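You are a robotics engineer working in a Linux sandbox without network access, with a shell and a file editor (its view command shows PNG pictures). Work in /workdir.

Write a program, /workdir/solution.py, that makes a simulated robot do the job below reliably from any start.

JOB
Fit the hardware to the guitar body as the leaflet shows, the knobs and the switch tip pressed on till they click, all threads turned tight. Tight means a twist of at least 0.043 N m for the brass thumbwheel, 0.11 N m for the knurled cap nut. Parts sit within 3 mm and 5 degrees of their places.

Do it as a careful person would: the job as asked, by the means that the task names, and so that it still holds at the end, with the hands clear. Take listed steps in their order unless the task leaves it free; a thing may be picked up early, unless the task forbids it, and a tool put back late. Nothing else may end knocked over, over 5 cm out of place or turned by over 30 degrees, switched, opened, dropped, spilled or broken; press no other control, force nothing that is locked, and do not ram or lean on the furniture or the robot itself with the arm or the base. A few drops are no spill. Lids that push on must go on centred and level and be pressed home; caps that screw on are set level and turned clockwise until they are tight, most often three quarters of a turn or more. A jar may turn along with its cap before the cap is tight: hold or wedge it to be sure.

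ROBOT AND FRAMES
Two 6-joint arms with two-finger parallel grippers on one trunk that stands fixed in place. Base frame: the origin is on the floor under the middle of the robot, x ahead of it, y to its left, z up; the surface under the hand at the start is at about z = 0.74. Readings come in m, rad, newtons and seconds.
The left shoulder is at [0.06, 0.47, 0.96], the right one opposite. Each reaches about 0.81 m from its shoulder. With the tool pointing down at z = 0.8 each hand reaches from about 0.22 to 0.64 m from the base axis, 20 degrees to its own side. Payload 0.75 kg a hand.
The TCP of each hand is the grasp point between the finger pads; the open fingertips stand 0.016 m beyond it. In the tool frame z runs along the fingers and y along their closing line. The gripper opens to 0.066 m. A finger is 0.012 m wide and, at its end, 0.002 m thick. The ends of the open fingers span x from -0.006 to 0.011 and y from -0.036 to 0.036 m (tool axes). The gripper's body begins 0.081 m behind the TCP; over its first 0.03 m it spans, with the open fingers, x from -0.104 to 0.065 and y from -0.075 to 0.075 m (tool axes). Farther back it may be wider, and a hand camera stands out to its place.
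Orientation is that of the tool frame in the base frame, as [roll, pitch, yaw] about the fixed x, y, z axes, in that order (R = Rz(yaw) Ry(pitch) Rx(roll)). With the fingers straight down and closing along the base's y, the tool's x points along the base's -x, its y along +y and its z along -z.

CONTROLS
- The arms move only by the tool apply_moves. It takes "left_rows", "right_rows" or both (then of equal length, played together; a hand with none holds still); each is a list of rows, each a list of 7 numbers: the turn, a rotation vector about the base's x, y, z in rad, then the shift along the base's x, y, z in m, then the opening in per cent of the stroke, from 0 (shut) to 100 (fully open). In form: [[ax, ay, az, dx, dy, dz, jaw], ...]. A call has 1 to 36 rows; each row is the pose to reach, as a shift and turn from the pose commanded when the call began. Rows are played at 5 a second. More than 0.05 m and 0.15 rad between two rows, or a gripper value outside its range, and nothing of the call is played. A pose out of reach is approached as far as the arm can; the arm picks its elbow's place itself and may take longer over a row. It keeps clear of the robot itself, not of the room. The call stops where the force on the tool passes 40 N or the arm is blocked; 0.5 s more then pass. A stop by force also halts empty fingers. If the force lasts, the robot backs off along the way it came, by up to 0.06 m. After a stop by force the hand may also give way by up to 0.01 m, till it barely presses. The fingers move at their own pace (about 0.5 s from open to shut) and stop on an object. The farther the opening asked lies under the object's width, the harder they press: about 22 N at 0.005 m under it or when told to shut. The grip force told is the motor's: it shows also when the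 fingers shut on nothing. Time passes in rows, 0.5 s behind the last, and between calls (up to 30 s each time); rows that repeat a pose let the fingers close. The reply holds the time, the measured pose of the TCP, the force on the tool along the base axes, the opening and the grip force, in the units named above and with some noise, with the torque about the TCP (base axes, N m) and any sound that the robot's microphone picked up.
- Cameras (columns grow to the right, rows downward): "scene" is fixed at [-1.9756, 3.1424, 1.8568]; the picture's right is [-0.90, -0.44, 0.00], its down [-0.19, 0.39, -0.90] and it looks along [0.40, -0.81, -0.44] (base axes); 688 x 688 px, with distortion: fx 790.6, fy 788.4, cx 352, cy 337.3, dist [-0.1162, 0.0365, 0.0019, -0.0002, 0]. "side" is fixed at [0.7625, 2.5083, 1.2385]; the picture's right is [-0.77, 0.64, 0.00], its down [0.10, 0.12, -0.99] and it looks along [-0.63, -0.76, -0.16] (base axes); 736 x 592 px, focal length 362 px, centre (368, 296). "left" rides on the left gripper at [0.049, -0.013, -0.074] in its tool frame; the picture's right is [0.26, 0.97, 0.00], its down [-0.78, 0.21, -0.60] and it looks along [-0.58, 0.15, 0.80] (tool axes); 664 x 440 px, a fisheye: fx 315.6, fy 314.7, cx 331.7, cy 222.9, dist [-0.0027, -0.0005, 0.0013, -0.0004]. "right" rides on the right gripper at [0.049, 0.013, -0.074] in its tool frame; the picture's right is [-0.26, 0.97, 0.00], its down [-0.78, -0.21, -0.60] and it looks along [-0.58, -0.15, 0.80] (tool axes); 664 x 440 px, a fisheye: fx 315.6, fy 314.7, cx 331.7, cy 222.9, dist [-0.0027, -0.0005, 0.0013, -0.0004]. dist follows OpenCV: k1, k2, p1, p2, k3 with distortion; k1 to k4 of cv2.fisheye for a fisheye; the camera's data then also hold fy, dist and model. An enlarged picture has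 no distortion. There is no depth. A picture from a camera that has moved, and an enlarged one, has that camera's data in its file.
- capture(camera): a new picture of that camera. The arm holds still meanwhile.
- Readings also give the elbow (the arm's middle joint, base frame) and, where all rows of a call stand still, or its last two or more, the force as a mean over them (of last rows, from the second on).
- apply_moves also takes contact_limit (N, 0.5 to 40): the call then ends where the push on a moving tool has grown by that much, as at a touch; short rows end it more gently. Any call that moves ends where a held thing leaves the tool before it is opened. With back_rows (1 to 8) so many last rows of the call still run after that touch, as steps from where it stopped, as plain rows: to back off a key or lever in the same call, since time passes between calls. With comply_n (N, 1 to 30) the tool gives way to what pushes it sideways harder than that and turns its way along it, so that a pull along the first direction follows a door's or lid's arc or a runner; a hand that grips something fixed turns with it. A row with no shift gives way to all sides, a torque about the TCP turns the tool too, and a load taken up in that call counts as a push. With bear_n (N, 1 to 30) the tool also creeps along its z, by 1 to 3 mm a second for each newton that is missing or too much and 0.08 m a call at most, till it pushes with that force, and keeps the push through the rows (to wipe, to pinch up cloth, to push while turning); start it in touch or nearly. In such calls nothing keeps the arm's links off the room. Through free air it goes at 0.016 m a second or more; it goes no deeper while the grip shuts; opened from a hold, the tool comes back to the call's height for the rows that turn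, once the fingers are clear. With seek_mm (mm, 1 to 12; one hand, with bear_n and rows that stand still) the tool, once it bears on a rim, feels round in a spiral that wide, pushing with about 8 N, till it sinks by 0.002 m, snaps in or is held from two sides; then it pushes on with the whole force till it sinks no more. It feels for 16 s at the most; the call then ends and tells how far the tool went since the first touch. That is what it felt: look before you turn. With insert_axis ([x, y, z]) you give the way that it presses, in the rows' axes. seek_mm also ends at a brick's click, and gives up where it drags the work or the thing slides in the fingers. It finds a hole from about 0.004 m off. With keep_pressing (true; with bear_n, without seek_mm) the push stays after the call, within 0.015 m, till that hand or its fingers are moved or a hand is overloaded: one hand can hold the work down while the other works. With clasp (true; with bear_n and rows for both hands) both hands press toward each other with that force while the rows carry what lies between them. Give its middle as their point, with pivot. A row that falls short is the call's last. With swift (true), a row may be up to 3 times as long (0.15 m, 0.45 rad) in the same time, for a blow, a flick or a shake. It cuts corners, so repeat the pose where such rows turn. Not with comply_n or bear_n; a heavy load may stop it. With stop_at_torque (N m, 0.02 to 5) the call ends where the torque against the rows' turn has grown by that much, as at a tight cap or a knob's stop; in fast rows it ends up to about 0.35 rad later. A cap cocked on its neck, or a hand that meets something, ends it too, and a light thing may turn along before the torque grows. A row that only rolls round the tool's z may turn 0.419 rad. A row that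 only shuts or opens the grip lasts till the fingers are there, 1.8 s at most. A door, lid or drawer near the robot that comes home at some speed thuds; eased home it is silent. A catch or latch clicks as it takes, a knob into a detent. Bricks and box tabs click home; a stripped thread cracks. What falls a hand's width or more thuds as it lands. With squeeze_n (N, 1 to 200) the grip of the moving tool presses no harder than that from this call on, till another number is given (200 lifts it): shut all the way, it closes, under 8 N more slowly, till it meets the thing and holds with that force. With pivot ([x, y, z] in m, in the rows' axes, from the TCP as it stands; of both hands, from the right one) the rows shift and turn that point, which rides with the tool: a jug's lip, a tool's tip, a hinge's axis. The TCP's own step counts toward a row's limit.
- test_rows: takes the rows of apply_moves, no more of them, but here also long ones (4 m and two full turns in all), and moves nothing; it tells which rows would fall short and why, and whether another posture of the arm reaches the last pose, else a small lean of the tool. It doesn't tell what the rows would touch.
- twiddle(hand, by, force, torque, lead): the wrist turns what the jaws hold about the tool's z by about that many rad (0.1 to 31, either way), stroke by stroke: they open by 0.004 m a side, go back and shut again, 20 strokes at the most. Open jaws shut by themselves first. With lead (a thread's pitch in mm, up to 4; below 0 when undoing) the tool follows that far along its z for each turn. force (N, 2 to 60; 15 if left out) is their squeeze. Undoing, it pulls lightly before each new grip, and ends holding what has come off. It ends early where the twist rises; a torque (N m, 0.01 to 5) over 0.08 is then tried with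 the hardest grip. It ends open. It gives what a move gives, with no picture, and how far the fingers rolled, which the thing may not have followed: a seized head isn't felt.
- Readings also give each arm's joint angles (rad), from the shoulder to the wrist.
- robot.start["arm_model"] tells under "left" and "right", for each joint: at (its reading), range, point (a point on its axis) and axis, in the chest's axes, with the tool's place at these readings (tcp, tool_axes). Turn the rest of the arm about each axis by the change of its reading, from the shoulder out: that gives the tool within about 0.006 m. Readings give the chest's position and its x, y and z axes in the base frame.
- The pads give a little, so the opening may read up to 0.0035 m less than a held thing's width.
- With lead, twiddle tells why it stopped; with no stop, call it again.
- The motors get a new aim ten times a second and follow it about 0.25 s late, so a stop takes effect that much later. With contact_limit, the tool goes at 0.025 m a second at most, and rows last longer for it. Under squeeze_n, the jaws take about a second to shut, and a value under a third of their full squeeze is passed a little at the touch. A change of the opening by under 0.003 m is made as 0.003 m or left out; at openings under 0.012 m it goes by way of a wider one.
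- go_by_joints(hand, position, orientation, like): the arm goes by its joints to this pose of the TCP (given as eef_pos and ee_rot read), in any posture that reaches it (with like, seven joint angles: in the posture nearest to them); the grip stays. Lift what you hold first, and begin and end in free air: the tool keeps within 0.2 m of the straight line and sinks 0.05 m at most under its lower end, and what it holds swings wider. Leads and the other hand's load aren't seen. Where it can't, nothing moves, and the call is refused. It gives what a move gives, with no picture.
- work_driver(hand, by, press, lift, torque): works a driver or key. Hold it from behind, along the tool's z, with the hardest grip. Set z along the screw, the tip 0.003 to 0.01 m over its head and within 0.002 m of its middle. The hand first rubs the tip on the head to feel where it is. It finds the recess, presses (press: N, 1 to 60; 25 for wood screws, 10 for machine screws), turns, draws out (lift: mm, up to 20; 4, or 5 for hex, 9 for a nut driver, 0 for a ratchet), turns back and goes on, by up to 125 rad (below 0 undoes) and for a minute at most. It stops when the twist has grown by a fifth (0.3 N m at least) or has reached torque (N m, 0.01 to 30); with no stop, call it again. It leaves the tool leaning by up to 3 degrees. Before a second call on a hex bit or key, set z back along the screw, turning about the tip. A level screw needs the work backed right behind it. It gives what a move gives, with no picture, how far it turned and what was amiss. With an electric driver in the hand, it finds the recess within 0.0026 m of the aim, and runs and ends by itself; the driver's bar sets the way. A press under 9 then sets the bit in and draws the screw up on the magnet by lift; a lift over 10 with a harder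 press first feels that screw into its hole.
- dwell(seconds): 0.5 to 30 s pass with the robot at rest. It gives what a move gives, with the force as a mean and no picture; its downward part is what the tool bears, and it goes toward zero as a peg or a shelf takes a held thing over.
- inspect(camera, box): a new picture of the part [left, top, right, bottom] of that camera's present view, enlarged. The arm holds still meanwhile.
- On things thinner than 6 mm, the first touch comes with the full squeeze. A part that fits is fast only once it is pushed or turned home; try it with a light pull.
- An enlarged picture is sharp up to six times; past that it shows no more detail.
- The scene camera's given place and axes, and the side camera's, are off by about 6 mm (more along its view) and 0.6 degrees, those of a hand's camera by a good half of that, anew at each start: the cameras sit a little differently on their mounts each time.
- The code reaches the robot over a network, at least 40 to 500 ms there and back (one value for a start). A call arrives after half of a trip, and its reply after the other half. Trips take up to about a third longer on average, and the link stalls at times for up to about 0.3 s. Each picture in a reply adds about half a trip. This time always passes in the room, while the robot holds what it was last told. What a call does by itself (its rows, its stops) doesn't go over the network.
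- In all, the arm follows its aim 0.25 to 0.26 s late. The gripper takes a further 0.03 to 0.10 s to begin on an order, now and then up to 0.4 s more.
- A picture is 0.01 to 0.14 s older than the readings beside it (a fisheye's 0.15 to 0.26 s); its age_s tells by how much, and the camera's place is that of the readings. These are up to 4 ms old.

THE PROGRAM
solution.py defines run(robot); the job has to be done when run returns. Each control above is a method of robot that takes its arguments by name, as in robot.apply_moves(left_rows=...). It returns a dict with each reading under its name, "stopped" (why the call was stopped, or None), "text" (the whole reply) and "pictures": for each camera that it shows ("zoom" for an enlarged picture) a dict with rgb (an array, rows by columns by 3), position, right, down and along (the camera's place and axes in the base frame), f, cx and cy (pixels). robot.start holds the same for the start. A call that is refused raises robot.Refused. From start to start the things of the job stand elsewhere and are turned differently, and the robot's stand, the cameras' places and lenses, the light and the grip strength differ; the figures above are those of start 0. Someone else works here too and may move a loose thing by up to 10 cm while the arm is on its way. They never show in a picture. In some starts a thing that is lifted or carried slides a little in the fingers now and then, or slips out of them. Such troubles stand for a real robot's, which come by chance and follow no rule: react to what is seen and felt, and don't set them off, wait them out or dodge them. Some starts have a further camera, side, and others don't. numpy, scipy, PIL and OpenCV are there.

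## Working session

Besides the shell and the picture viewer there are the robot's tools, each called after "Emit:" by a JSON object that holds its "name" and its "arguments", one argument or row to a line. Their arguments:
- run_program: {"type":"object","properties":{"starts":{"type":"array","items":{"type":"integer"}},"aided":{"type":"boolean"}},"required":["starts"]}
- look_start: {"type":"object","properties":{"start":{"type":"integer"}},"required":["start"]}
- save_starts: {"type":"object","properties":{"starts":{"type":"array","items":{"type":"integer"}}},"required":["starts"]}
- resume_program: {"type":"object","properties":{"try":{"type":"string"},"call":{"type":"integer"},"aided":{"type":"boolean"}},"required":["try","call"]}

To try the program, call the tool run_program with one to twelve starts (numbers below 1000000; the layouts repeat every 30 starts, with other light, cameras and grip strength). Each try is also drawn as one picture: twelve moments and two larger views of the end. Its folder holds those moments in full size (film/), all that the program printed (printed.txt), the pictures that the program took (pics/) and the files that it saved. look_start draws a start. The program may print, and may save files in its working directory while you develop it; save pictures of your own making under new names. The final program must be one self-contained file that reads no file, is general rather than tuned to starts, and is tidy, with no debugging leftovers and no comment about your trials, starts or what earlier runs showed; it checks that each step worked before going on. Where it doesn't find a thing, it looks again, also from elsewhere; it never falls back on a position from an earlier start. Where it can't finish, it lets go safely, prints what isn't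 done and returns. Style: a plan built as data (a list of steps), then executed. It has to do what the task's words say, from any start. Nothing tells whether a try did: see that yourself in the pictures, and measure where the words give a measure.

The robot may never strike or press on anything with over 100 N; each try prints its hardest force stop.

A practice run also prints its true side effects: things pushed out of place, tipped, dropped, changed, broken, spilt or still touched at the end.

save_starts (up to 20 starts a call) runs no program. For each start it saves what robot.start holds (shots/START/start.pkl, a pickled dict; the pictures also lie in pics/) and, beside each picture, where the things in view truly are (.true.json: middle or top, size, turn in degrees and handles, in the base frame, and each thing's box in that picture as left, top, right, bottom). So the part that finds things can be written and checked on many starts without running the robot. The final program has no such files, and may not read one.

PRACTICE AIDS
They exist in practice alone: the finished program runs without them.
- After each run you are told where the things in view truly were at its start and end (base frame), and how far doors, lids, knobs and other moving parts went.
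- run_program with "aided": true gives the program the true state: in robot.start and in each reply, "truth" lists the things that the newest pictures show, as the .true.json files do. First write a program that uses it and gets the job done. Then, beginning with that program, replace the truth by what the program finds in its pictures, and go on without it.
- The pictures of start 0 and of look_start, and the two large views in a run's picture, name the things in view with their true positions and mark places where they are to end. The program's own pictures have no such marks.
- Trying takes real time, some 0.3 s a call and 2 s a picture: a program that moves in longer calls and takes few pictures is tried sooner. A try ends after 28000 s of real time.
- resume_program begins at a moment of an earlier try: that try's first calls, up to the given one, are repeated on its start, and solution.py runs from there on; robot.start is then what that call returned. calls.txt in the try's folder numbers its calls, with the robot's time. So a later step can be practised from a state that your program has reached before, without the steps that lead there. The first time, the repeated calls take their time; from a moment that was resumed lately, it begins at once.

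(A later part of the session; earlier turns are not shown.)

```bash
cd /workdir && cat src/80_job.py
```

```text
# ---------------------------------------------------------------- looking about and handling parts
# Poses are given for the right arm and mirrored for the left one.

PARKED = (0.28, -0.40, -0.15, 0.0)
SURVEY_VIEWS = [(0.30, -0.40, -0.25, 0.0), (0.57, -0.45, 0.0, -0.3), (0.47, -0.30, -0.25, 0.3),
                (0.32, -0.25, -0.25, 0.3), (0.27, -0.05, -0.25, 0.3)]
SEARCH_VIEWS = [(0.32, -0.06, -0.2, 0.0), (0.42, -0.2, 0.0, 0.8), (0.26, -0.15, -0.25, 0.5)]
GUITAR_VIEWS = [(0.0, 0.0, 0.13, 0.17), (0.2, 1.2, 0.09, 0.17), (0.6, 0.3, 0.02, 0.15)]
GUITAR_FEATURES = np.array([(-120, -120, 0), (50, -110, 20), (50, 110, 0), (-100, 30, 0), (-50, 110, 0)]) * MM
GOOD_MERIT, POOR_MERIT = 0.6, 0.38


class Bench:
    """Both arms, and what they know of the table."""

    def __init__(self, robot):
        self.robot = robot
        self.arms = {side: Arm(robot, side) for side in ("left", "right")}
        self.tracker = Tracker(list(self.arms.values()))
        self.scene = Scene(self.tracker)
        self.arm = None
        self.failed_grasps, self.false_parts = [], []
        self.kept_clear = np.zeros(GRID_X.shape, bool)

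    def view(self, arm, x, y, lean, azimuth):
        return leaning((x, y * arm.mirror, 1.0), lean, azimuth * arm.mirror)

    def park(self, arm):
        arm.rise()
        arm.jump(self.view(arm, *PARKED))

    def use(self, side):
        """Work with one arm; the other one gets out of its way."""
        if self.arm not in (None, self.arms[side]):
            self.park(self.arm)
        self.arm = self.arms[side]
        return self.arm

    def wide_picture(self, tool):
        arm = self.arm
        if arm.jaw < STROKE:
            arm.rise()
            arm.grip(STROKE, 2)
        arm.travel(arm.drawn_in(tool))
        return arm.look()

    def search_guitar(self):
        """Find the guitar by its outline, wherever it lies."""
        for view in SEARCH_VIEWS:
            picture = self.wide_picture(self.view(self.arm, *view))
            for place, guess in guitar_guesses(picture)[:12:4]:
                self.tracker.restart(place)
                if self.tracker.observe(self.arm, picture, guess) is not None:
                    return
        raise Trouble("the guitar body can't be found")

    def glance_at_guitar(self, *in_the_way):
        """The guitar's pose as the arm sees it from where it is, past some parts; or None."""
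        arm = self.arm
        picture = arm.look(carry(self.tracker.guitar, GUITAR_FEATURES))
        for part in list(in_the_way) + ([arm.held.seen_from(arm.tool)] if arm.held else []):
            picture.blockers.append(carry(inverse(arm.camera), part.envelope))
        self.tracker.loosen(0.1 * MM, 0.03 * DEG)
        guitar = self.tracker.observe(arm, picture)
        if guitar is None:
            spread = self.tracker.spread.copy()
            self.tracker.loosen(6 * MM, 2 * DEG)
            guitar = self.tracker.observe(arm, picture)
            if guitar is None:
                self.tracker.spread = spread
        return guitar

    def study_guitar(self, views=GUITAR_VIEWS):
        """Look at the guitar from several sides, which also tells the arm's joint errors."""
        arm = self.arm
        for lean, azimuth, ahead, distance in views:
            middle = carry(self.tracker.guitar, GUITAR_FEATURES.mean(0))
            tool = leaning(middle, lean, azimuth * arm.mirror) @ pose((ahead, 0, -distance))
            arm.travel(arm.drawn_in(pose(X * max(0, 0.3 - tool[0, 3])) @ tool))
            if self.glance_at_guitar() is None:
                self.search_guitar()

    def survey(self):
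        return [self.wide_picture(self.view(self.arm, *view)) for view in SURVEY_VIEWS]

    def look_about(self, place):
        """Chart the neighbourhood of a place anew."""
        azimuth = self.arm.bearing(place)
        tools = [leaning((*place[:2], 1.0), -0.1, azimuth + twist) @ pose(0.1 * X) for twist in (0.6, -0.6)]
        self.scene.update([self.wide_picture(pose(X * max(0, 0.27 - tool[0, 3])) @ tool) for tool in tools])

    def candidate(self, kind, patience):
        """The loose part of a kind to go for, of those that were looked for in vain less than so often.

        One that lies on the guitar comes first, then the nearest."""
        def rank(part):
            doubts = sum(norm((part.middle - place)[:2]) < 12 * MM for place in self.false_parts)
            on_table = part.middle[2] < TABLE_Z + BODY_HEIGHT - CAVITY_DEPTH / 2
            return doubts, part.merit < 0.45, on_table, norm(part.middle - self.arms[kind.side].shoulder)

        return min((part for part in self.scene.loose if part.kind is kind and rank(part)[0] < patience),
                   key=rank, default=None)

    def find(self, kind, choose):
        """A loose part of a kind, examined closely. choose(part) gives the grasp to look from, if any."""
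        searches = [kind.side, "left" if kind.side == "right" else "right", kind.side]
        for _ in range(12):
            guess = self.candidate(kind, 2 if searches else 5)
            if guess:
                part = self.examine(guess, choose(guess))
                if part is None:
                    self.false_parts.append(guess.middle)
                    self.look_about(guess.middle)
                elif part.kind is kind:
                    return part
            elif searches:
                self.use(searches.pop(0))
                self.scene.update(self.survey())
        raise Trouble(f"no {kind.name} can be found")

    def any_grasp(self, part):
        """Take up the arm that best reaches a part, and give its best grasp if it has one."""
        room = Room(self.scene.heights(part))
        sides = sorted(self.arms, key=lambda side: side != part.kind.side)
        for side in sides:
            for grasp in room.grasps(self.arms[side], part, self.failed_grasps):
                self.use(side)
                return grasp
        self.use(min(sides, key=lambda side: norm(part.middle - self.arms[side].shoulder)))
        return None

    def hover(self, tool):
        return self.arm.drawn_in(Room(self.scene.heights()).hover(tool))

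    def close_picture(self, part, tool):
        arm = self.arm
        arm.jaw = STROKE
        arm.travel(self.hover(tool))
        return arm.look(part.surroundings(12 * MM))

    def from_aside(self, part, azimuth, leans):
        """Tool poses at a part, one from either side of an azimuth, over which the arm can hover."""
        for twist in (1.1, -1.1):
            tools = (leaning(part.middle + Z * 8 * MM, lean, azimuth + twist) @ pose(-Z * FINGER_TIP)
                     for lean in leans)
            yield from islice((tool for tool in tools if self.arm.reaches(raised(tool, HOVER))), 1)

    def examine(self, guess, grasp):
        """What really lies where a part was seen, or None; doubtful cases get more views."""
        if grasp:
            self.use(guess.kind.side)
        grasp = grasp or self.any_grasp(guess) or Grasp(LEANS[-5], self.arm.bearing(guess.middle) - guess.heading)
        floors = self.scene.floors_at(guess)
        pictures = [self.close_picture(guess, grasp.tool(guess))]
        pool = readings(pictures[0], guess, floors, 10 * MM)[:3]
        part = pool[0]
        uneven = len(floors) > 1 and guess.kind is not WHEEL
        if part.merit > POOR_MERIT and (part.tilt > 8 * DEG or part.merit < GOOD_MERIT or uneven):
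            for tool in self.from_aside(part, guess.heading + grasp.twist, LEANS[LEANS >= 0]):
                pictures.append(self.close_picture(part, tool))
                pool += readings(pictures[-1], guess, floors, 10 * MM)[:2]
            part = agreed(pictures, pool)
        self.scene.loose = [other for other in self.scene.loose if other is not guess]
        if part.merit < POOR_MERIT:
            return None
        self.scene.loose.append(part)
        return part

    def pick(self, part, grasp):
        """Take a part and lift it. Returns whether that worked."""
        arm, seen = self.arm, part
        way = difference(self.hover(grasp.tool(part)), arm.tool)
        if norm(way[:3]) > 8 * MM or norm(way[3:]) > 0.12:
            picture = self.close_picture(part, grasp.tool(part))
            seen = refined(picture, slid(picture, part, part.kind.edges, 3 * MM), (1.5 * MM, 2.5 * DEG))
            if seen.merit < min(POOR_MERIT, part.merit - 0.25):
                return False
        tool = grasp.tool(seen)
        arm.grip(grasp.opening(seen), 2)
        arm.move(arm.drawn_in(raised(tool, 0.7 * HOVER)), 12 * MM)
        miss = arm.settle(tool, 1.3 * MM, 0.8 * MM, tries=5)
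        if norm(miss[:3]) < 3.5 * MM:
            arm.grip(0)
        if not -4 * MM < arm.width - seen.width < 2 * MM:
            self.failed_grasps.append(tool)
            self.let_go(grasp.opening(seen))
            return False
        self.scene.loose.remove(part)
        arm.held = grasp.held(seen, arm.tool)
        self.leave_if_stuck()
        arm.move(arm.drawn_in(raised(arm.tool, 0.04)), 12 * MM)
        self.look_in_hand()
        return True

    def leave_if_stuck(self):
        """Let go of a held part that is fast on a pin, rather than pull the guitar up by it."""
        arm = self.arm
        part = arm.held.seen_from(arm.tool)
        pins = carry(self.tracker.guitar, [pin.place for pin in PINS.values()])
        if part.kind.round and any(norm((part.middle - pin)[:2]) < 5 * MM for pin in pins) and arm.holds_fast():
            self.let_go()
            self.scene.loose.append(part)
            raise Stuck(f"the {part.kind.name} is fast on a pin")

    def look_in_hand(self):
        arm = self.arm
        part = arm.held.seen_from(arm.tool)
        seen = in_hand(arm.look(part.surroundings(5 * MM)), part, arm.tool)
        if seen.merit > POOR_MERIT:
            arm.held = seen.seen_from(inverse(arm.tool))

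    def let_go(self, opening=None):
        """Ease off, open the fingers a little and lift the hand clear."""
        arm = self.arm
        at_ease = arm.aim(arm.joints, 0)
        arm.play([at_ease])
        arm.held, arm.jaw = None, opening or min(arm.width + 10 * MM, STROKE)
        self.tracker.loosen(1 * MM, 0.3 * DEG)
        arm.play([at_ease] * 3)
        arm.move(arm.drawn_in(raised(arm.tool, HOVER)), 10 * MM)

    def put_down(self, lean=None):
        """Put the held part on a bare place, with a lean of the hand or else as upright as it can be."""
        arm = self.arm
        if lean is None:
            lean = np.arctan2(-arm.held.frame[0, 2], -arm.held.frame[2, 2])
            lean = np.clip(lean, LEANS[0], LEANS[-1]) if abs(lean) < 65 * DEG else 0.0
        tool = Room(self.scene.heights()).put_down(arm, arm.held, lean, self.kept_clear)
        if tool is None:
            raise Trouble(f"there is no room for the {arm.held.kind.name}")
        arm.travel(arm.drawn_in(raised(tool, 15 * MM)))
        arm.move(raised(tool, -1 * MM), 5 * MM)
        part = arm.held.seen_from(arm.tool)
        self.let_go()
        self.scene.loose.append(part)

    def restage(self, part):
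        """Move a part to a handy place, and nearer to upright if it is not."""
        self.any_grasp(part)
        arm, room = self.arm, Room(self.scene.heights(part))
        righting = [(grasp, righting_lean(part, grasp))
                    for grasp in room.grasps(arm, part, self.failed_grasps,
                                             lambda grasp: righting_lean(part, grasp) is not None)
                    if room.crowding(grasp.tool(part), grasp.opening(part)) < 8]
        plain = [(grasp, grasp.lean) for grasp in islice(room.grasps(arm, part, self.failed_grasps), 12)]
        if not plain or abs(plain[0][0].askew(part)) > 35 * DEG:
            tool = room.rake(arm, part)
            if tool is not None:
                return self.rake(part, tool)
        for grasp, lean in righting + plain:
            if room.put_down(arm, grasp.held(part, grasp.tool(part)), lean, self.kept_clear) is not None:
                if self.pick(part, grasp):
                    self.put_down(None if part.tilt < 50 * DEG else lean)
                return None
        raise Trouble(f"the {part.kind.name} can't be moved")

    def rake(self, part, tool):
        """Drag a part nearer with the fingertips, from a pose at which they touch it."""
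        arm = self.arm
        arm.travel(arm.drawn_in(raised(tool, HOVER)))
        arm.grip(RAKE_OPENING, 3)
        arm.settle(arm.drawn_in(raised(tool, 8 * MM)), 2 * MM, tries=3)
        arm.move(arm.drawn_in(raised(tool, -4 * MM)), 4 * MM)
        arm.move(pose(-unit(tool[:3, 2] * (1, 1, 0)) * RAKE_WAY) @ raised(tool, -4 * MM), 6 * MM)
        arm.move(raised(arm.tool, HOVER), 10 * MM)
        self.look_about(part.middle)
```

```bash
cd /workdir && cat src/90_plan.py src/50_arm.py src/00_head.py
```

```text
# ---------------------------------------------------------------- the plan

PROBE = 5.5 * MM     # how far past a mouth a part is aimed while it feels for it
HOME = 1.8 * MM      # how much too high a fitted part may seem to sit
WRIST_SWING = 2.8
TRIES = 4


@dataclass
class Step:
    """One step. Heights are those over the guitar's top face."""
    title: str
    action: Callable
    kind: Kind = None
    seat: np.ndarray = None     # the fitted part's pose in the guitar's frame
    entry: float = 0.0          # the height at which its foot meets the pin or cavity
    depth: float = 0.0          # how far it goes in from there without force
    lean: float = 30 * DEG      # the most that the hand may lean with it
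    fingertips: float = 0.0     # the fingertips' height while they turn it
    torque: float = 0.0         # the twist to turn it to


def on_pins(title, action, kind, names, height, depth, **more):
    middle = np.mean([PINS[name].place for name in names], 0)
    return Step(title, action, kind, pose(middle + Z * height * MM), PINS[names[0]].height, depth * MM, **more)


def in_cavity(kind, name):
    return Step(f"{kind.name} into the {name}", set_in, kind, pose(CAVITIES[name] - Z * CAVITY_DEPTH), 0, 11 * MM)


POSTS, STUDS = ("near post", "far post"), ("near stud", "far stud")
PLAN = [
    Step("look over the table", get_ready),
    Step("bring the guitar body within reach", bring_guitar_near),
    *(on_pins(f"thumbwheel onto the {post}", screw_on, WHEEL, [post], 1.3, 13,
              fingertips=3 * MM, torque=0.07) for post in POSTS),
    on_pins("bridge onto the posts", set_in, BRIDGE, POSTS, 8.7, 10),
    on_pins("tailpiece onto the studs", set_in, TAILPIECE, STUDS, 4.8, 19),
    *(on_pins(f"cap nut onto the {stud}", screw_on, NUT, [stud], 16.5, 1.5, lean=0.0,
              fingertips=21.5 * MM, torque=0.14) for stud in STUDS),
    in_cavity(CREAM_PICKUP, "neck cavity"),
    in_cavity(BLACK_PICKUP, "bridge cavity"),
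    *(on_pins(f"knob onto the {shaft}", press_on, KNOB, [shaft], 3.4, 9)
      for shaft in ("first shaft", "second shaft")),
    on_pins("switch tip onto the lever", press_on, TIP, ["lever"], 13.6, 3.7),
]


def recover(bench):
    """After a mishap: put down what is held, and find the guitar and the loose parts anew."""
    arm = bench.arm
    if arm is None:
        return
    with suppress(Stuck):
        if arm.held:
            bench.leave_if_stuck()
            arm.rise()
            bench.put_down()
        else:
            bench.let_go()
    arm.grip(STROKE, 2)
    bench.study_guitar(GUITAR_VIEWS[:2])


def carry_out(bench, step):
    """Do a step, trying again after mishaps. Returns whether it is done."""
    for attempt in range(TRIES):
        try:
            if attempt:
                recover(bench)
            step.action(bench, step)
            return True
        except (Trouble, bench.robot.Refused) as trouble:
            print(f"{step.title}: {trouble}")
    return False


def stand_down(bench):
    """Let go of what is held, on the table if that can be done, and take the hands away."""
    for way_out in (bench.put_down, bench.let_go):
        if bench.arm and bench.arm.held:
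            with suppress(Trouble, bench.robot.Refused):
                way_out()
    for arm in bench.arms.values():
        with suppress(Trouble, bench.robot.Refused):
            bench.park(arm)


def run(robot):
    bench = Bench(robot)
    left = list(PLAN)
    while left and carry_out(bench, left[0]):
        print("done:", left.pop(0).title)
    stand_down(bench)
    for step in left:
        print("NOT done:", step.title)
# ---------------------------------------------------------------- moving an arm

STROKE = 66 * MM
UPPER_ARM, FOREARM, WRIST_LENGTH = 0.306, 0.3, 0.2
LOWEST_ELBOW = 0.053
JOINT_MARGIN = np.array([0.1, 0.015, 0.1, 0.1, 0.1, 0.1])
TRAVEL_WRIST_Z = 1.09
FRICTION_LAG = np.array([4.8, 12.8, 7.0, 2.2, 1.6, 5.2]) * 1e-3
READY_JOINTS = np.array([0.0, 0.3, 1.4, 0.0, 1.4, 0.0])


def rows_between(start, end):
    """Poses from one command to the next in steps that a row may take."""
    step = difference(end, start)
    only_rolls = norm(step[:3]) < 0.2 * MM and angle_between(start[:3, 2], end[:3, 2]) < 0.002
    count = int(max(norm(step[:3]) / 0.048, norm(step[3:]) / (0.41 if only_rolls else 0.145))) + 1
    return [nudged(start, step * (i + 1) / count) for i in range(count)]


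class Arm:
    """One arm. Its poses are true ones, as far as the learnt joint errors tell them."""

    def __init__(self, robot, side):
        self.robot, self.side = robot, side
        self.mirror = 1 if side == "right" else -1
        start = robot.start
        self.chain = Chain(start["arm_model"][side],
                           pose(start["chest position"], np.transpose(start["chest axes"])))
        self.errors = np.array([0, 5, -17, 0, 0, 0, 0, 0, 0]) * 1e-3
        self.bias = np.zeros(6)
        self.jaw = STROKE
        self.command, self.held, self.cloth = None, None, None
        self.heard = ""
        self.note(start)
        data = start["pictures"][side]
        self.lens = Lens(data)
        axes = Rotation.from_matrix(np.transpose([data["right"], data["down"], data["along"]]))
        self.mount = inverse(self.reading) @ pose(data["position"], axes.as_matrix())

    def note(self, reply):
        """Take in the readings of a reply."""
        def read(name):
            return np.array(reply[f"{self.side}_{name}"], float)
        self.reply = reply
        self.reading = pose(read("eef_pos"), Rotation.from_euler("xyz", read("ee_rot")).as_matrix())
        self.joints = self.chain.solve(self.reading, read("joint angles")[MOVING_JOINTS])[0]
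        self.width, self.force = float(read("gripper_width")), read("ft_force")
        self.heard += "".join(line for line in reply["text"].splitlines() if "heard" in line)
        return reply

    @property
    def clicked(self):
        return "snap" in self.heard or "click" in self.heard

    def tool_with(self, errors):
        return pose(errors[6:]) @ self.chain.forward(self.joints + errors[:6])

    @property
    def tool(self):
        return self.tool_with(self.errors)

    @property
    def camera(self):
        return self.tool @ self.mount

    @property
    def shoulder(self):
        return self.chain.shoulder + self.errors[6:]

    def bearing(self, place):
        """The azimuth of a place from the shoulder."""
        return float(np.arctan2(*(place[:2] - self.shoulder[:2])[::-1]))

    def spare_reach(self, target):
        """How much farther out the wrist could go than a pose needs it to."""
        wrist = carry(target, -WRIST_LENGTH * Z) - self.shoulder
        elbow = max(LOWEST_ELBOW, wrist[2] * UPPER_ARM / (UPPER_ARM + FOREARM))
        spans = np.array([UPPER_ARM, FOREARM]) ** 2 - np.array([elbow, wrist[2] - elbow]) ** 2
        return np.sqrt(np.maximum(spans, 0)).sum() - norm(wrist[:2])

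    def reaches(self, target, spare=0.0):
        """Whether the arm gets down to a pose with some reach and travel of each joint to spare."""
        high = self.joints_for(self.above(target)) if self.spare_reach(target) > spare else None
        low = None if high is None else self.joints_for(target, high)
        return low is not None and self.chain.allows(np.array([high, low]), JOINT_MARGIN)

    def fingertips_at(self, place, azimuth):
        """The most upright pose with reach to spare that has the fingertips at a place."""
        tools = [leaning(place, lean * DEG, azimuth) @ pose((-4 * MM, 0, -FINGER_TIP))
                 for lean in (0, 10, 20, 30)]
        return next((tool for tool in tools if self.reaches(tool, 15 * MM)), tools[-1])

    def drawn_in(self, target):
        """A pose moved level toward the shoulder as far as it lies out of reach."""
        wrist = carry(target, -WRIST_LENGTH * Z) - self.shoulder
        return pose(unit(wrist * (1, 1, 0)) * min(0, self.spare_reach(target) - 3 * MM)) @ target

    def above(self, target):
        """The pose over a target from which the hand can swing about without touching anything."""
        lift = TRAVEL_WRIST_Z - carry(target, -WRIST_LENGTH * Z)[2]
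        return self.drawn_in(raised(target, max(0, lift)))

    def joints_for(self, target, near=None):
        """The joint readings at which the tool is at the target, or None if it is out of reach.

        Of the wrist's two postures it takes the one nearer to the given readings."""
        if self.spare_reach(target) < -2 * MM:
            return None
        rough = self.seed(target) if near is None else near + self.errors[:6]
        joints, miss = self.chain.solve(pose(-self.errors[6:]) @ target, rough)
        if abs(wrap(joints[3] - rough[3])) > np.pi / 2:
            joints[3:] = joints[3] + np.pi, -joints[4], joints[5] + np.pi
        middle = np.zeros(6) if near is None else rough
        return middle + wrap(joints - middle) - self.errors[:6] if miss < 1e-4 else None

    def seed(self, target):
        """Rough joint angles for a pose, with the elbow up and the wrist not flipped."""
        wrist = carry(target, -WRIST_LENGTH * Z) - self.chain.shoulder
        joints = READY_JOINTS.copy()
        joints[0] = np.arctan2(wrist[1], wrist[0])
        joints[5] = np.clip(wrap(joints[0] - np.arctan2(-target[0, 1], target[1, 1])), -3, 3)
        return joints

    def sag(self, joints):
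        """How far gravity bends each joint away from its command."""
        tool, axes, points = self.chain.links(joints)
        elbow, wrist, hand = ((np.cross(place - points, -Z) * axes).sum(1)
                              for place in (points[2], points[4], carry(tool, -0.09 * Z)))
        return np.array([0, 6 + 59 * elbow[1] - 33 * wrist[1] + 36 * hand[1],
                         43 * wrist[2] - 4 * hand[2] - 0.8, 95 * hand[3], 64 * hand[4], 0]) * 1e-3

    def aim(self, joints, direction):
        """The command that brings the joints to these readings when they come in a direction."""
        return self.chain.forward(joints - self.sag(joints) - self.bias + FRICTION_LAG * direction)

    def jump(self, target):
        """Go to a pose by the joints. This also makes the commanded pose known again."""
        joints = self.joints_for(target)
        if joints is None:
            raise Trouble(f"the {self.side} hand can't reach a pose")
        joints = np.clip(joints, *(self.chain.limits + (0.02, -0.02)).T)
        self.bias[:] = 0
        command = self.aim(joints, np.clip((joints - self.joints) / 0.004, -1, 1))
        try:
            self.note(self.robot.go_by_joints(
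                hand=self.side, position=command[:3, 3].tolist(),
                orientation=Rotation.from_matrix(command[:3, :3]).as_euler("xyz").tolist(),
                like=np.insert(joints, 2, 0.0).tolist()))
            self.command = None if self.reply["stopped"] else command
            self.check_hold()
        except self.robot.Refused:
            count = int(abs(joints - self.joints).max() / 0.1) + 1
            self.play([self.aim(between, 0) for between in np.linspace(self.joints, joints, count + 1)[1:]])
        if self.reply["stopped"]:
            raise Trouble(f"the {self.side} hand was stopped on its way")

    def play(self, commands, **options):
        """Play commanded poses as rows, in as many calls as that takes."""
        if self.command is None:
            self.command = self.aim(self.joints, 0)
        commands = [row for pair in zip([self.command] + commands, commands) for row in rows_between(*pair)]
        for first in range(0, len(commands), 36):
            part = commands[first:first + 36]
            steps = [difference(command, self.command) for command in part]
            rows = [[*map(float, step[3:]), *map(float, step[:3]), 100 * self.jaw / STROKE]
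                    for step in steps]
            self.note(self.robot.apply_moves(**{f"{self.side}_rows": rows}, **options))
            self.command = None if self.reply["stopped"] else part[-1]
            self.check_hold()
            if self.reply["stopped"]:
                break
        return self.reply

    def check_hold(self):
        if self.held and self.width < 2 * self.held.kind.half_width - 6 * MM:
            name, self.held = self.held.kind.name, None
            raise Trouble(f"the {name} slipped out of the fingers")

    def follow(self, targets, hold=1, keen=None, roughly=False, **options):
        """Pass through poses, a row each, making up for sag and friction.

        Friction is made up for in full where a joint turns by keen or more in a row. Going roughly,
        the wrist's joints turn evenly through its stretched pose, where they would else whirl round."""
        joints = [self.joints]
        for target in targets:
            joints.append(self.joints_for(target, joints[-1]))
            if joints[-1] is None:
                raise Trouble(f"the {self.side} hand can't follow a way")
        joints = np.array(joints)
        if roughly and (abs(joints[:, 4]).min() < 0.15 or np.ptp(joints[:, 3]) > 0.6):
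            end = self.joints_for(targets[-1], self.joints)
            joints[:, 3:] = np.linspace(self.joints[3:], (joints[-1] if end is None else end)[3:], len(joints))
        if not self.chain.allows(joints[1:], -0.03):
            raise Trouble(f"a joint of the {self.side} arm is at its end")
        directions = np.clip(np.diff(joints, axis=0) / (keen or 0.002 / len(targets)), -1, 1)
        commands = [self.aim(*pair) for pair in zip(joints[1:], directions)]
        self.play(commands + commands[-1:] * hold, **options)

    def move(self, target, step=25 * MM, hold=1, **options):
        """Go straight to a pose. Returns what is still missing."""
        start = self.tool
        way = difference(target, start)
        count = int(max(norm(way[:3]) / step, norm(way[3:]) / (4 * step))) + 1
        self.follow([nudged(start, way * (i + 1) / count) for i in range(count)], hold, **options)
        return difference(target, self.tool)

    def travel(self, target):
        """Go to a pose in free air: straight if it is near, else over the top of everything."""
        way = difference(target, self.tool)
        if norm(way[:2]) > 0.03 or norm(way[3:]) > 0.3:
            self.rise()
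            self.jump(self.above(target))
        if norm(difference(target, self.tool)[:3]) > 8 * MM:
            self.move(target, roughly=True)
        else:
            self.rest()

    def rise(self):
        if self.above(self.tool)[2, 3] > self.tool[2, 3] + 12 * MM:
            self.move(self.above(self.tool), 35 * MM, hold=0, roughly=True)

    def settle(self, target, sideways=1 * MM, height=1.5 * MM, step=12 * MM, tries=6):
        """Move to a pose in free air and repeat that until the readings agree with it or it is blocked."""
        for _ in range(tries):
            miss = self.move(target, step)
            if self.reply["stopped"] or miss[2] < -9 * MM:
                break
            self.bias += 0.3 * np.clip(self.joints - self.joints_for(target, self.joints), -0.01, 0.01)
            if norm(miss[:2]) < sideways and abs(miss[2]) < height:
                break
        return miss

    def grip(self, width, rows=4, **options):
        """Set the opening while the arm rests in the middle of its friction."""
        self.jaw = width
        return self.play([self.aim(self.joints, 0)] * rows, **options)

    def holds_fast(self):
        """Whether the held part resists a light pull."""
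        height = self.tool[2, 3]
        self.move(raised(self.tool, 5.5 * MM), 3 * MM)
        return self.tool[2, 3] - height < 2.3 * MM

    def rest(self, seconds=0.5):
        return self.note(self.robot.dwell(seconds=seconds))

    def look(self, points=None):
        """A picture from the hand's camera, enlarged to the given points if there are any."""
        if points is None:
            data = self.robot.capture(camera=self.side)["pictures"][self.side]
        else:
            pixels = self.lens.pixels(carry(inverse(self.camera), points))
            half = np.clip(np.ptp(pixels, axis=0).max() / 2 + 6, 50, 219)
            middle = np.clip((pixels.min(0) + pixels.max(0)) / 2, half, self.lens.size - half)
            box = [int(v) for v in np.r_[middle - half, middle + half]]
            data = self.robot.inspect(camera=self.side, box=box)["pictures"]["zoom"]
        return self.picture(data)

    def picture(self, data):
        fingers = [carry(inverse(self.mount), solid) for solid in finger_solids(self.width)]
        return Picture(data, self.camera, fingers, self.cloth)


"""Fit the hardware to the guitar body, following the leaflet.

All lengths are in metres unless they are multiplied by MM; poses are 4 x 4 matrices.
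"""
from contextlib import suppress
from dataclasses import dataclass, replace
from itertools import islice, product
from typing import Callable

import cv2
import numpy as np
from scipy.ndimage import gaussian_filter1d
from scipy.spatial.transform import Rotation

MM = 0.001
DEG = np.pi / 180
X, Y, Z = np.eye(3)
DOWN = np.diag([-1.0, 1.0, -1.0])
TABLE_Z = 0.74


class Trouble(Exception):
    """A step did not work out."""


class Stuck(Trouble):
    """A part that was to be lifted sits fast on its pin."""


# ---------------------------------------------------------------- geometry

def unit(v):
    v = np.asarray(v, float)
    return v / np.maximum(np.linalg.norm(v, axis=-1, keepdims=True), 1e-12)


def norm(v):
    return float(np.linalg.norm(v))


def turn(vector):
    """Rotation matrix of a rotation vector."""
    return cv2.Rodrigues(np.array(vector, float))[0]


def turn_vector(matrix):
    sine = (matrix[(2, 0, 1), (1, 2, 0)] - matrix[(1, 2, 0), (2, 0, 1)]) / 2
    cosine = (np.trace(matrix[:3, :3]) - 1) / 2
    if cosine < -0.9:
        return Rotation.from_matrix(matrix[:3, :3]).as_rotvec()
    return sine / np.sinc(np.arctan2(norm(sine), cosine) / np.pi)


def turn_onto(a, b):
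    """The shortest rotation that takes the direction a to the direction b."""
    axis = np.cross(unit(a), unit(b))
    return turn(unit(axis) * np.arctan2(norm(axis), unit(a) @ unit(b)))


def angle_between(a, b):
    return float(np.arccos(np.clip(unit(a) @ unit(b), -1, 1)))


def wrap(angle):
    return (angle + np.pi) % (2 * np.pi) - np.pi


def pose(place=(0, 0, 0), rotation=None):
    out = np.eye(4)
    out[:3, 3] = place
    if rotation is not None:
        out[:3, :3] = rotation[:3, :3]
    return out


def flat_pose(x, y, z, yaw=0.0):
    return pose((x, y, z), turn(Z * yaw))


def yaw_of(frame):
    return float(np.arctan2(frame[1, 0], frame[0, 0]))


def inverse(frame):
    return pose(-frame[:3, :3].T @ frame[:3, 3], frame[:3, :3].T)


def carry(frame, points):
    return np.asarray(points, float) @ frame[:3, :3].T + frame[:3, 3]


def nudged(frame, step):
    """The frame shifted by step[:3] and turned about its own origin by step[3:], in outer axes."""
    return pose(frame[:3, 3] + step[:3], turn(step[3:]) @ frame[:3, :3])


def difference(target, frame):
    """The step with which nudged() takes the frame to the target."""
    return np.r_[target[:3, 3] - frame[:3, 3], turn_vector(target[:3, :3] @ frame[:3, :3].T)]


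def raised(frame, height):
    return pose(frame[:3, 3] + Z * height, frame)


def circle(centre, radius, angles):
    out = np.c_[np.cos(angles), np.sin(angles), np.zeros(len(angles))]
    return np.asarray(centre, float) + radius * out


def around(count):
    return np.arange(count) * 2 * np.pi / count
```

```bash
cd /workdir && cat dev/full.py dev/rec.py; grep -n "switch tip" runs/021_start25/out.txt | head -40; cat runs/021_start25/printed.txt | tail -30
```

```text
# ======== dev wrapper ========
import sys as _sys, time as _time, traceback as _tb, os as _os
np.set_printoptions(suppress=True,linewidth=200,precision=1)
_NAMES={'thumbwheel':'brass thumbwheel','cap nut':'knurled cap nut','knob':'control knob','tailpiece':'stop tailpiece'}
_KINDS={k.name:k for ks in LOOKALIKES for k in ks}
_S=dict(robot=None,bench=None,depth=0,tag='',base=0)
def _clock():
    for _,_,r in _S['robot'].log[::-1]:
        if 'clock' in r: return r['clock']
def _ncalls(): return _S['base']+sum(l[0] not in('note','start') for l in _S['robot'].log)
def _log(*a): print('%6.1f #%d'%(_clock(),_ncalls()),'  '*_S['depth'],*a,file=_S['out'])
def _truth(name,near=None):
    name=_NAMES.get(name,name)
    for _,_,r in _S['robot'].log[::-1]:
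        T=[t for t in r.get('truth',[]) if t['name']==name]
        if T: return min(T,key=lambda t:norm(np.array(t['centre'])-near)) if near is not None else T[0]
        if r.get('pictures') and name!='guitar body': return None
def _gtrue():
    G=_truth('guitar body')
    if G is None: return None
    return flat_pose(G['centre'][0],G['centre'][1],.782,np.radians(G['yaw']+90))@pose((.003,-.018,0))
def _pt(p,truth=True):
    if p is None: return 'None'
    s='%s %s tilt %.0f head %.0f m%.2f'%(p.kind.name,p.middle*1000,np.degrees(p.tilt),np.degrees(p.heading),p.merit)
    t=truth and _truth(p.kind.name,p.middle)
    if t: s+=' | err %s ttilt %s tyaw %s'%((p.middle-t['centre'])*1000,t['tilt'],t['yaw'])
    return s
def _gr(g): return 'None' if g is None else 'lean %.0f twist %.0f off %.0f'%(np.degrees(g.lean),np.degrees(g.twist),g.offset*1000)
def _wrap(owner,name,after=None,before=None):
    old=owner[name] if isinstance(owner,dict) else getattr(owner,name)
    def new(*a,**k):
        if before is not None: _log(name+'>',before(*a,**k))
        tag=_S['tag']
        if name not in('move','settle','grip'): _S['tag']=name
        _S['depth']+=before is not None
        try: r=old(*a,**k)
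        finally: _S['depth']-=before is not None; _S['tag']=tag
        if after is not None:
            try:
                s=after(r,*a,**k)
                if s is not None: _log(name,s)
            except Exception: _log('logerr',_tb.format_exc()[-300:])
        return r
    if isinstance(owner,dict): owner[name]=new
    else: setattr(owner,name,new)
def _arm(a):
    h=' '.join(l for l in a.reply['text'].splitlines() if 'heard' in l)
    return 'F %s T %s w %.1f %s %s'%(a.force,np.round(a.reply[a.side+'_torque'],2).tolist(),a.width*1000,a.reply['stopped'] or '',h)
def _held(a): return 'None' if a.held is None else '%s rot %s m%.2f'%(a.held.frame[:3,3]*1000,np.degrees(turn_vector(turn_onto(-Z,a.held.frame[:3,2]))),a.held.merit)
def _rel(b,G):
    a=b.arm; s=''
    if a.held is not None and G is not None:
        p=a.held.seen_from(inverse(G)@a.tool); s=' held in G %s tilt %.1f yaw %.1f'%(p.middle*1000,np.degrees(p.tilt),np.degrees(yaw_of(p.frame)))
        t=_truth(p.kind.name,carry(G,p.middle)); Gt=_gtrue()
        if t and Gt is not None: s+=' true %s ttilt %s tyaw %.0f'%(carry(inverse(Gt),t['centre'])*1000,t['tilt'],t['yaw']-np.degrees(yaw_of(Gt)))
    return s
def _glance(G,b,*x):
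    if G is None: return 'NONE'
    Gt=_gtrue(); d=difference(G,b.tracker.guitar)
    return '%s %s place %s %.1f'%(d[:3]*1000,np.degrees(d[3:]),b.tracker.place[:2]*1000,np.degrees(b.tracker.place[2]))+('' if Gt is None else ' true %s %.0f'%(Gt[:2,3]*1000,np.degrees(yaw_of(Gt))))+_rel(b,G)
def _seat(p,b,step):
    s='%.1f'%(p*1000)
    t=_truth(step.kind.name,carry(b.tracker.guitar,step.seat[:3,3])); Gt=_gtrue()
    if t and Gt is not None: s+=' | true off %s foot %.0f tilt %s'%((carry(inverse(Gt),t['centre'])-step.seat[:3,3])[:2]*1000,(t['foot_top_z'][0]-.782)*1000,t['tilt'])
    return s
_G=globals()
_QUIET=('','wide_picture','close_picture','park','use','survey','study_guitar','look_about','examine','search_guitar','let_go')
_wrap(Arm,'move',lambda r,a,*x,**k:None if _S['tag'] in _QUIET and not a.reply['stopped'] else 'miss %s z %.1f %s'%(r[:3]*1000,a.tool[2,3]*1000,_arm(a)))
_wrap(Arm,'grip',lambda r,a,w,*x,**k:None if w==STROKE else '%.0f -> %s'%(w*1000,_arm(a)))
_wrap(Bench,'examine',lambda r,b,g,gr:_pt(r),lambda b,g,gr:_pt(g,False)+' '+_gr(gr))
_wrap(Bench,'pick',lambda r,b,p,g:str(r),lambda b,p,g:b.arm.side+' '+p.kind.name+' '+_gr(g))
_wrap(Bench,'look_in_hand',lambda r,b:_held(b.arm),lambda b:_held(b.arm))
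_wrap(Bench,'glance_at_guitar',_glance)
_wrap(Tracker,'observe',lambda r,t,a,p,*x:None if r is not None else 'failed')
for _n in('search_guitar','study_guitar','survey','look_about','put_down','restage','rake'): _wrap(Bench,_n,None,lambda b,*a,**k:'')
for _n in('wide_picture','close_picture','park','let_go'): _wrap(Bench,_n)
_wrap(Scene,'update',lambda r,s,*a,**k:'; '.join('%s %.0f %.0f m%.2f'%(p.kind.name,*(p.middle[:2]*1000),p.merit) for p in s.loose))
for _n in('fetch','line_up','insert','start_thread','clear_the_way','recover'): _wrap(_G,_n,None,lambda *a:'')
_wrap(_G,'turn_tight',lambda r,*a:str(r),lambda *a:'')
_wrap(_G,'push_till_click',lambda r,*a:str(r),lambda *a:'')
_wrap(_G,'depth_in',lambda r,a,t:'%.1f'%(r*1000))
_wrap(_G,'rub',lambda r,a,t,radii,*x,**k:'%s off %s %s'%(np.array(radii)*1000,difference(a.tool,t)[:3]*1000,_arm(a)))
_wrap(_G,'roll',lambda r,a,j,ang,pace,**k:'to %.2f at %.2f z %.1f %s'%(ang,a.joints[5],a.tool[2,3]*1000,_arm(a)))
_wrap(_G,'seen_at_seat',_seat)
_wrap(_G,'press_from_above',lambda r,*a:str(r),lambda *a:'')
_wrap(Arm,'holds_fast',lambda r,*a:str(r))
_oldpicture=Arm.picture
def _picture(a,data):
    _S['robot'].note('picture',dict(camera=a.camera,tool=a.tool,mount=a.mount,width=a.width,side=a.side,tag=_S['tag'],cloth=a.cloth,held=a.held and _dp(a.held),
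        place=_S['bench'] and _S['bench'].tracker.place.copy(),fitted=_S['bench'] and [_dp(p) for p in _S['bench'].tracker.fitted],call=_ncalls()))
    return _oldpicture(a,data)
Arm.picture=_picture
def _dp(p): return (p.kind.name,p.frame,p.merit)
def _lp(d): return Part(_KINDS[d[0]],d[1],d[2])
def _save(b,i):
    _pk.dump(dict(call=_ncalls(),start=_S['start'],arm=b.arm and b.arm.side,
      arms={s:{k:getattr(a,k) for k in('errors','bias','jaw','command','mount','cloth')} for s,a in b.arms.items()},
      tr=dict(place=b.tracker.place,spread=b.tracker.spread),fitted=[_dp(p) for p in b.tracker.fitted],loose=[_dp(p) for p in b.scene.loose],
      scene=dict(board=b.scene.board,foreign=b.scene.foreign),bench={k:getattr(b,k) for k in('failed_grasps','false_parts','kept_clear')}),open(f'state{i}.pkl','wb'))
def _restore(robot,path):
    s=_pk.load(open(path,'rb')); now=robot.start; S=_pk.loads(_pk.dumps(s['start']))
    for p in S['pictures'].values(): p['rgb']=np.zeros((440,664,3))
    robot.start=S; b=_Bench(robot); _S['start']=s['start']; _S['base']=s['call']
    for k,d in s['arms'].items(): b.arms[k].__dict__.update(d); b.arms[k].note(now); b.arms[k].heard=''
    b.arm=b.arms.get(s['arm']); b.tracker.__dict__.update(s['tr']); b.scene.__dict__.update(s['scene']); b.__dict__.update(s['bench'])
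    b.tracker.fitted=[_lp(p) for p in s['fitted']]; b.scene.loose=[_lp(p) for p in s['loose']]
    return b
_Bench=Bench; _run=run; _carry_out=carry_out; _ALL=list(PLAN)
def carry_out(bench,step):
    i=[s is step for s in _ALL].index(True); _save(bench,i); _S['depth']=0; _log('==== STEP',i,step.title); _S['robot'].flush()
    return _carry_out(bench,step)
def run(robot):
    global Bench, PLAN, print
    robot=_S['robot']=Recorder(robot); _S['out']=open('out.txt','w',buffering=1); _S['start']=robot.log[0][2]
    import builtins; said=[]
    def print(*a,**k):
        if k: return builtins.print(*a,**k)
        _log('PRINT',*a); said.append(' '.join(map(str,a)))
    def Bench(r):
        _S['bench']=_restore(r,RESUME[0]) if RESUME else _Bench(r); return _S['bench']
    PLAN=[_ALL[i] for i in STEPS] if STEPS else _ALL[int(RESUME[0].split('state')[-1][:-4]):] if RESUME else _ALL
    t0=_time.process_time()
    try: _run(robot)
    except Exception:
        _tb.print_exc(file=_S['out']); said.append('CRASH '+_tb.format_exc()[-250:])
    finally: robot.flush()
    builtins.print('; '.join(s for s in said if not s.startswith(('done','NOT')))[:300]+' | left %d'%sum(s.startswith('NOT') for s in said) or 'all done','| cpu %.0f rss %d'%(_time.process_time()-t0,__import__('resource').getrusage(0).ru_maxrss/1000))
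def ticket(name):
    for i in range(99):
        try: _os.mkdir(f'/tmp/ticket_{name}_{i}'); return i
        except FileExistsError: pass
def overtighten(bench,step):
    arm=bench.arm; axis=carry(bench.tracker.guitar,np.r_[step.seat[:2,3],step.fingertips+FINGER_TIP]); arm.jaw=2*step.kind.half_width+11*MM
    arm.move(leaning(axis,0,arm.bearing(axis)),10*MM); roll(arm,arm.joints,-1.5,.4)
    tool=pose(axis,turn_onto(arm.tool[:3,2],-Z)@arm.tool[:3,:3]); arm.settle(tool,.7*MM,1*MM); q=arm.joints_for(tool,arm.joints); arm.jaw=0; arm.heard=''
    arm.play([arm.aim(q,0)]*4); v=0
    for k in range(26):
        if k%3==0: arm.look(); _log('OT truth',_truth(step.kind.name,axis))
        v+=.04 if k<12 else .15
        arm.play([arm.aim(q+np.eye(6)[5]*v,0)]*3); _log('OT cmd %.2f at %.3f Tz %.3f'%(v,arm.joints[5]-q[5],arm.reply['right_torque'][2]),_arm(arm))
        if arm.heard: break
    bench.let_go(); arm.look(); _log('OT truth',_truth(step.kind.name,axis))
import pickle as _pk
class Recorder:
    def __init__(s,robot):
        s.r=robot; s.start=robot.start; s.Refused=robot.Refused; s.log=[]
        s.log.append(('start',{},s.slim(robot.start)))
    def slim(s,r):
        d={k:v for k,v in r.items() if k!='pictures'}
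        d['pictures']={k:{a:b for a,b in v.items() if a!='rgb'} for k,v in r.get('pictures',{}).items()}
        return d
    def __getattr__(s,name):
        def call(**kw):
            try: r=getattr(s.r,name)(**kw)
            except s.Refused as e:
                s.log.append((name,kw,{'refused':str(e)})); raise
            s.log.append((name,kw,s.slim(r))); return r
        return call
    def note(s,*a): s.log.append(('note',a,{}))
    def flush(s): _pk.dump(s.log,open('log.pkl','wb'))

13:  94.0 #60  update cream pickup 576 248 m0.83; black pickup 294 344 m0.85; tailpiece 322 130 m0.93; bridge 466 282 m0.77; knob 672 -474 m0.83; knob 620 -316 m0.81; thumbwheel 460 -284 m0.77; thumbwheel 470 -328 m0.74; switch tip 416 -372 m0.86; cap nut 656 -430 m0.81; cap nut 388 -140 m0.75
586:1329.3 #651      update knob 716 -418 m0.84; switch tip 416 -376 m0.84; cap nut 898 -196 m0.36
622:1375.1 #677  ==== STEP 12 switch tip onto the lever
624:1375.1 #677    examine> switch tip [ 416.  -376.   748.3] tilt 0 head 0 m0.84 lean 0 twist 15 off 0
625:1381.4 #681    examine switch tip [ 414.7 -372.9  747.2] tilt 0 head 0 m0.98 | err [-4.3 -4.9 -0.8] ttilt 0 tyaw -5.0
626:1381.4 #681    pick> right switch tip lean 0 twist 15 off 0
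700:1499.0 #751  PRINT switch tip onto the lever: the switch tip is not home
706:1516.3 #762    examine> switch tip [317.3  28.1 803.9] tilt 0 head 0 m1.00 None
709:1555.4 #780      update switch tip 458 -402 m0.46; switch tip 508 -394 m0.45; switch tip 548 -386 m0.39; switch tip 636 78 m0.31; cap nut 728 -100 m0.31; switch tip 624 98 m0.31; switch tip 562 -382 m0.30; switch tip 634 56 m0.30; cap nut 898 -196 m0.36
710:1555.4 #780    examine> switch tip [ 458.  -402.   748.3] tilt 0 head 0 m0.46 lean 29 twist 90 off 0
713:1578.9 #790      update tailpiece 722 -114 m0.50; cap nut 720 -192 m0.38; switch tip 532 -250 m0.37; cap nut 806 -194 m0.35; switch tip 636 78 m0.31; cap nut 728 -100 m0.31; switch tip 624 98 m0.31; switch tip 634 56 m0.30; cap nut 898 -196 m0.36
714:1578.9 #790    examine> switch tip [ 532.  -250.   758.3] tilt 0 head 0 m0.37 None
717:1601.4 #800      update cap nut 728 -92 m0.45; switch tip 232 -96 m0.36; cap nut 728 -110 m0.35; switch tip 610 108 m0.31
718:1601.4 #800    examine> switch tip [232.  -96.  790.3] tilt 0 head 0 m0.36 lean 0 twist 60 off 0
721:1622.0 #810      update switch tip 328 82 m0.60; switch tip 420 218 m0.42; switch tip 630 106 m0.42; switch tip 512 -392 m0.40; switch tip 552 100 m0.40; switch tip 336 96 m0.39; switch tip 460 -404 m0.38; switch tip 446 174 m0.36; switch tip 616 114 m0.35; switch tip 400 206 m0.35; switch tip 460 158 m0.35; switch tip 636 76 m0.32; switch tip 484 148 m0.31; switch tip 438 212 m0.31
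722:1622.0 #810    examine> switch tip [328.   82.  748.3] tilt 0 head 0 m0.60 None
725:1646.7 #821      update cap nut 362 -154 m0.70; cap nut 726 -90 m0.42; cap nut 294 -106 m0.37; switch tip 322 8 m0.35; switch tip 308 -248 m0.33; switch tip 404 -264 m0.32; switch tip 364 -266 m0.30; switch tip 512 -392 m0.40; switch tip 460 -404 m0.38
726:1646.7 #821    examine> switch tip [322.    8.  790.3] tilt 0 head 0 m0.35 lean 0 twist 75 off 0
729:1688.3 #840      update switch tip 460 -404 m0.49; switch tip 510 -394 m0.48; switch tip 552 -386 m0.36; switch tip 638 76 m0.34; switch tip 626 100 m0.33; switch tip 552 86 m0.32; switch tip 428 206 m0.30; switch tip 542 100 m0.30
730:1688.3 #840    examine> switch tip [ 510.  -394.   758.3] tilt 0 head 0 m0.48 None
733:1712.7 #850      update tailpiece 726 -84 m0.51; cap nut 866 -196 m0.35; cap nut 726 -194 m0.33; switch tip 638 76 m0.34; switch tip 626 100 m0.33; switch tip 552 86 m0.32; switch tip 428 206 m0.30; switch tip 542 100 m0.30
734:1712.7 #850    examine> switch tip [552.   86.  748.3] tilt 0 head 0 m0.32 None
737:1737.2 #861      update switch tip 304 12 m0.59; cap nut 728 -102 m0.36; cap nut 866 -196 m0.35
738:1737.2 #861    examine> switch tip [304.   12.  790.3] tilt 0 head 0 m0.59 lean 0 twist 60 off 0
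741:1761.8 #872      update switch tip 510 -394 m0.51; switch tip 460 -404 m0.47; switch tip 550 -388 m0.43; switch tip 626 100 m0.35; switch tip 636 86 m0.34; switch tip 420 206 m0.32; switch tip 544 98 m0.32; switch tip 638 70 m0.32; cap nut 728 -96 m0.30; switch tip 630 46 m0.30; cap nut 866 -196 m0.35
742:1761.8 #872    examine> switch tip [ 550.  -388.   748.3] tilt 0 head 0 m0.43 lean 22 twist 105 off 0
745:1785.0 #882      update tailpiece 728 -116 m0.51; switch tip 626 100 m0.35; switch tip 636 86 m0.34; switch tip 420 206 m0.32; switch tip 544 98 m0.32; switch tip 638 70 m0.32; switch tip 630 46 m0.30
746:1785.0 #882    examine> switch tip [544.   98.  748.3] tilt 0 head 0 m0.32 None
749:1808.5 #893      update switch tip 304 12 m0.65; cap nut 728 -102 m0.36
750:1808.5 #893    examine> switch tip [304.   12.  790.3] tilt 0 head 0 m0.65 lean 0 twist 60 off 0
753:1851.3 #912      update switch tip 460 -402 m0.49; switch tip 512 -392 m0.45; switch tip 550 -386 m0.43; switch tip 632 94 m0.35; switch tip 638 78 m0.34; switch tip 554 88 m0.34; switch tip 418 206 m0.32; switch tip 636 60 m0.31
754:1851.3 #912  PRINT switch tip onto the lever: no switch tip can be found
760:1870.7 #922    examine> switch tip [418.  206.  748.3] tilt 0 head 0 m0.32 None
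763:1890.6 #933      update cap nut 366 -152 m0.70; switch tip 460 -402 m0.49; switch tip 512 -392 m0.45; switch tip 550 -386 m0.43
764:1890.6 #933    examine> switch tip [ 460.  -402.   748.3] tilt 0 head 0 m0.49 lean 29 twist 90 off 0
767:1914.1 #944      update tailpiece 724 -114 m0.51; switch tip 532 -250 m0.40; cap nut 720 -192 m0.36; cap nut 808 -194 m0.35; cap nut 366 -152 m0.70
768:1914.1 #944    examine> switch tip [ 532.  -250.   758.3] tilt 0 head 0 m0.40 None
771:1936.8 #954      update cap nut 728 -98 m0.43; switch tip 234 -98 m0.37; switch tip 610 108 m0.33; cap nut 366 -152 m0.70
772:1936.8 #954    examine> switch tip [610.  108.  748.3] tilt 0 head 0 m0.33 None
775:1962.1 #965      update switch tip 304 12 m0.75; cap nut 728 -104 m0.36; switch tip 234 -98 m0.37; cap nut 366 -152 m0.70
switch tip onto the lever: the switch tip is not home; switch tip onto the lever: no switch tip can be found; switch tip onto the lever: no switch tip can be found; switch tip onto the lever: no switch tip can be found | left 1 | cpu 356 rss 240
```

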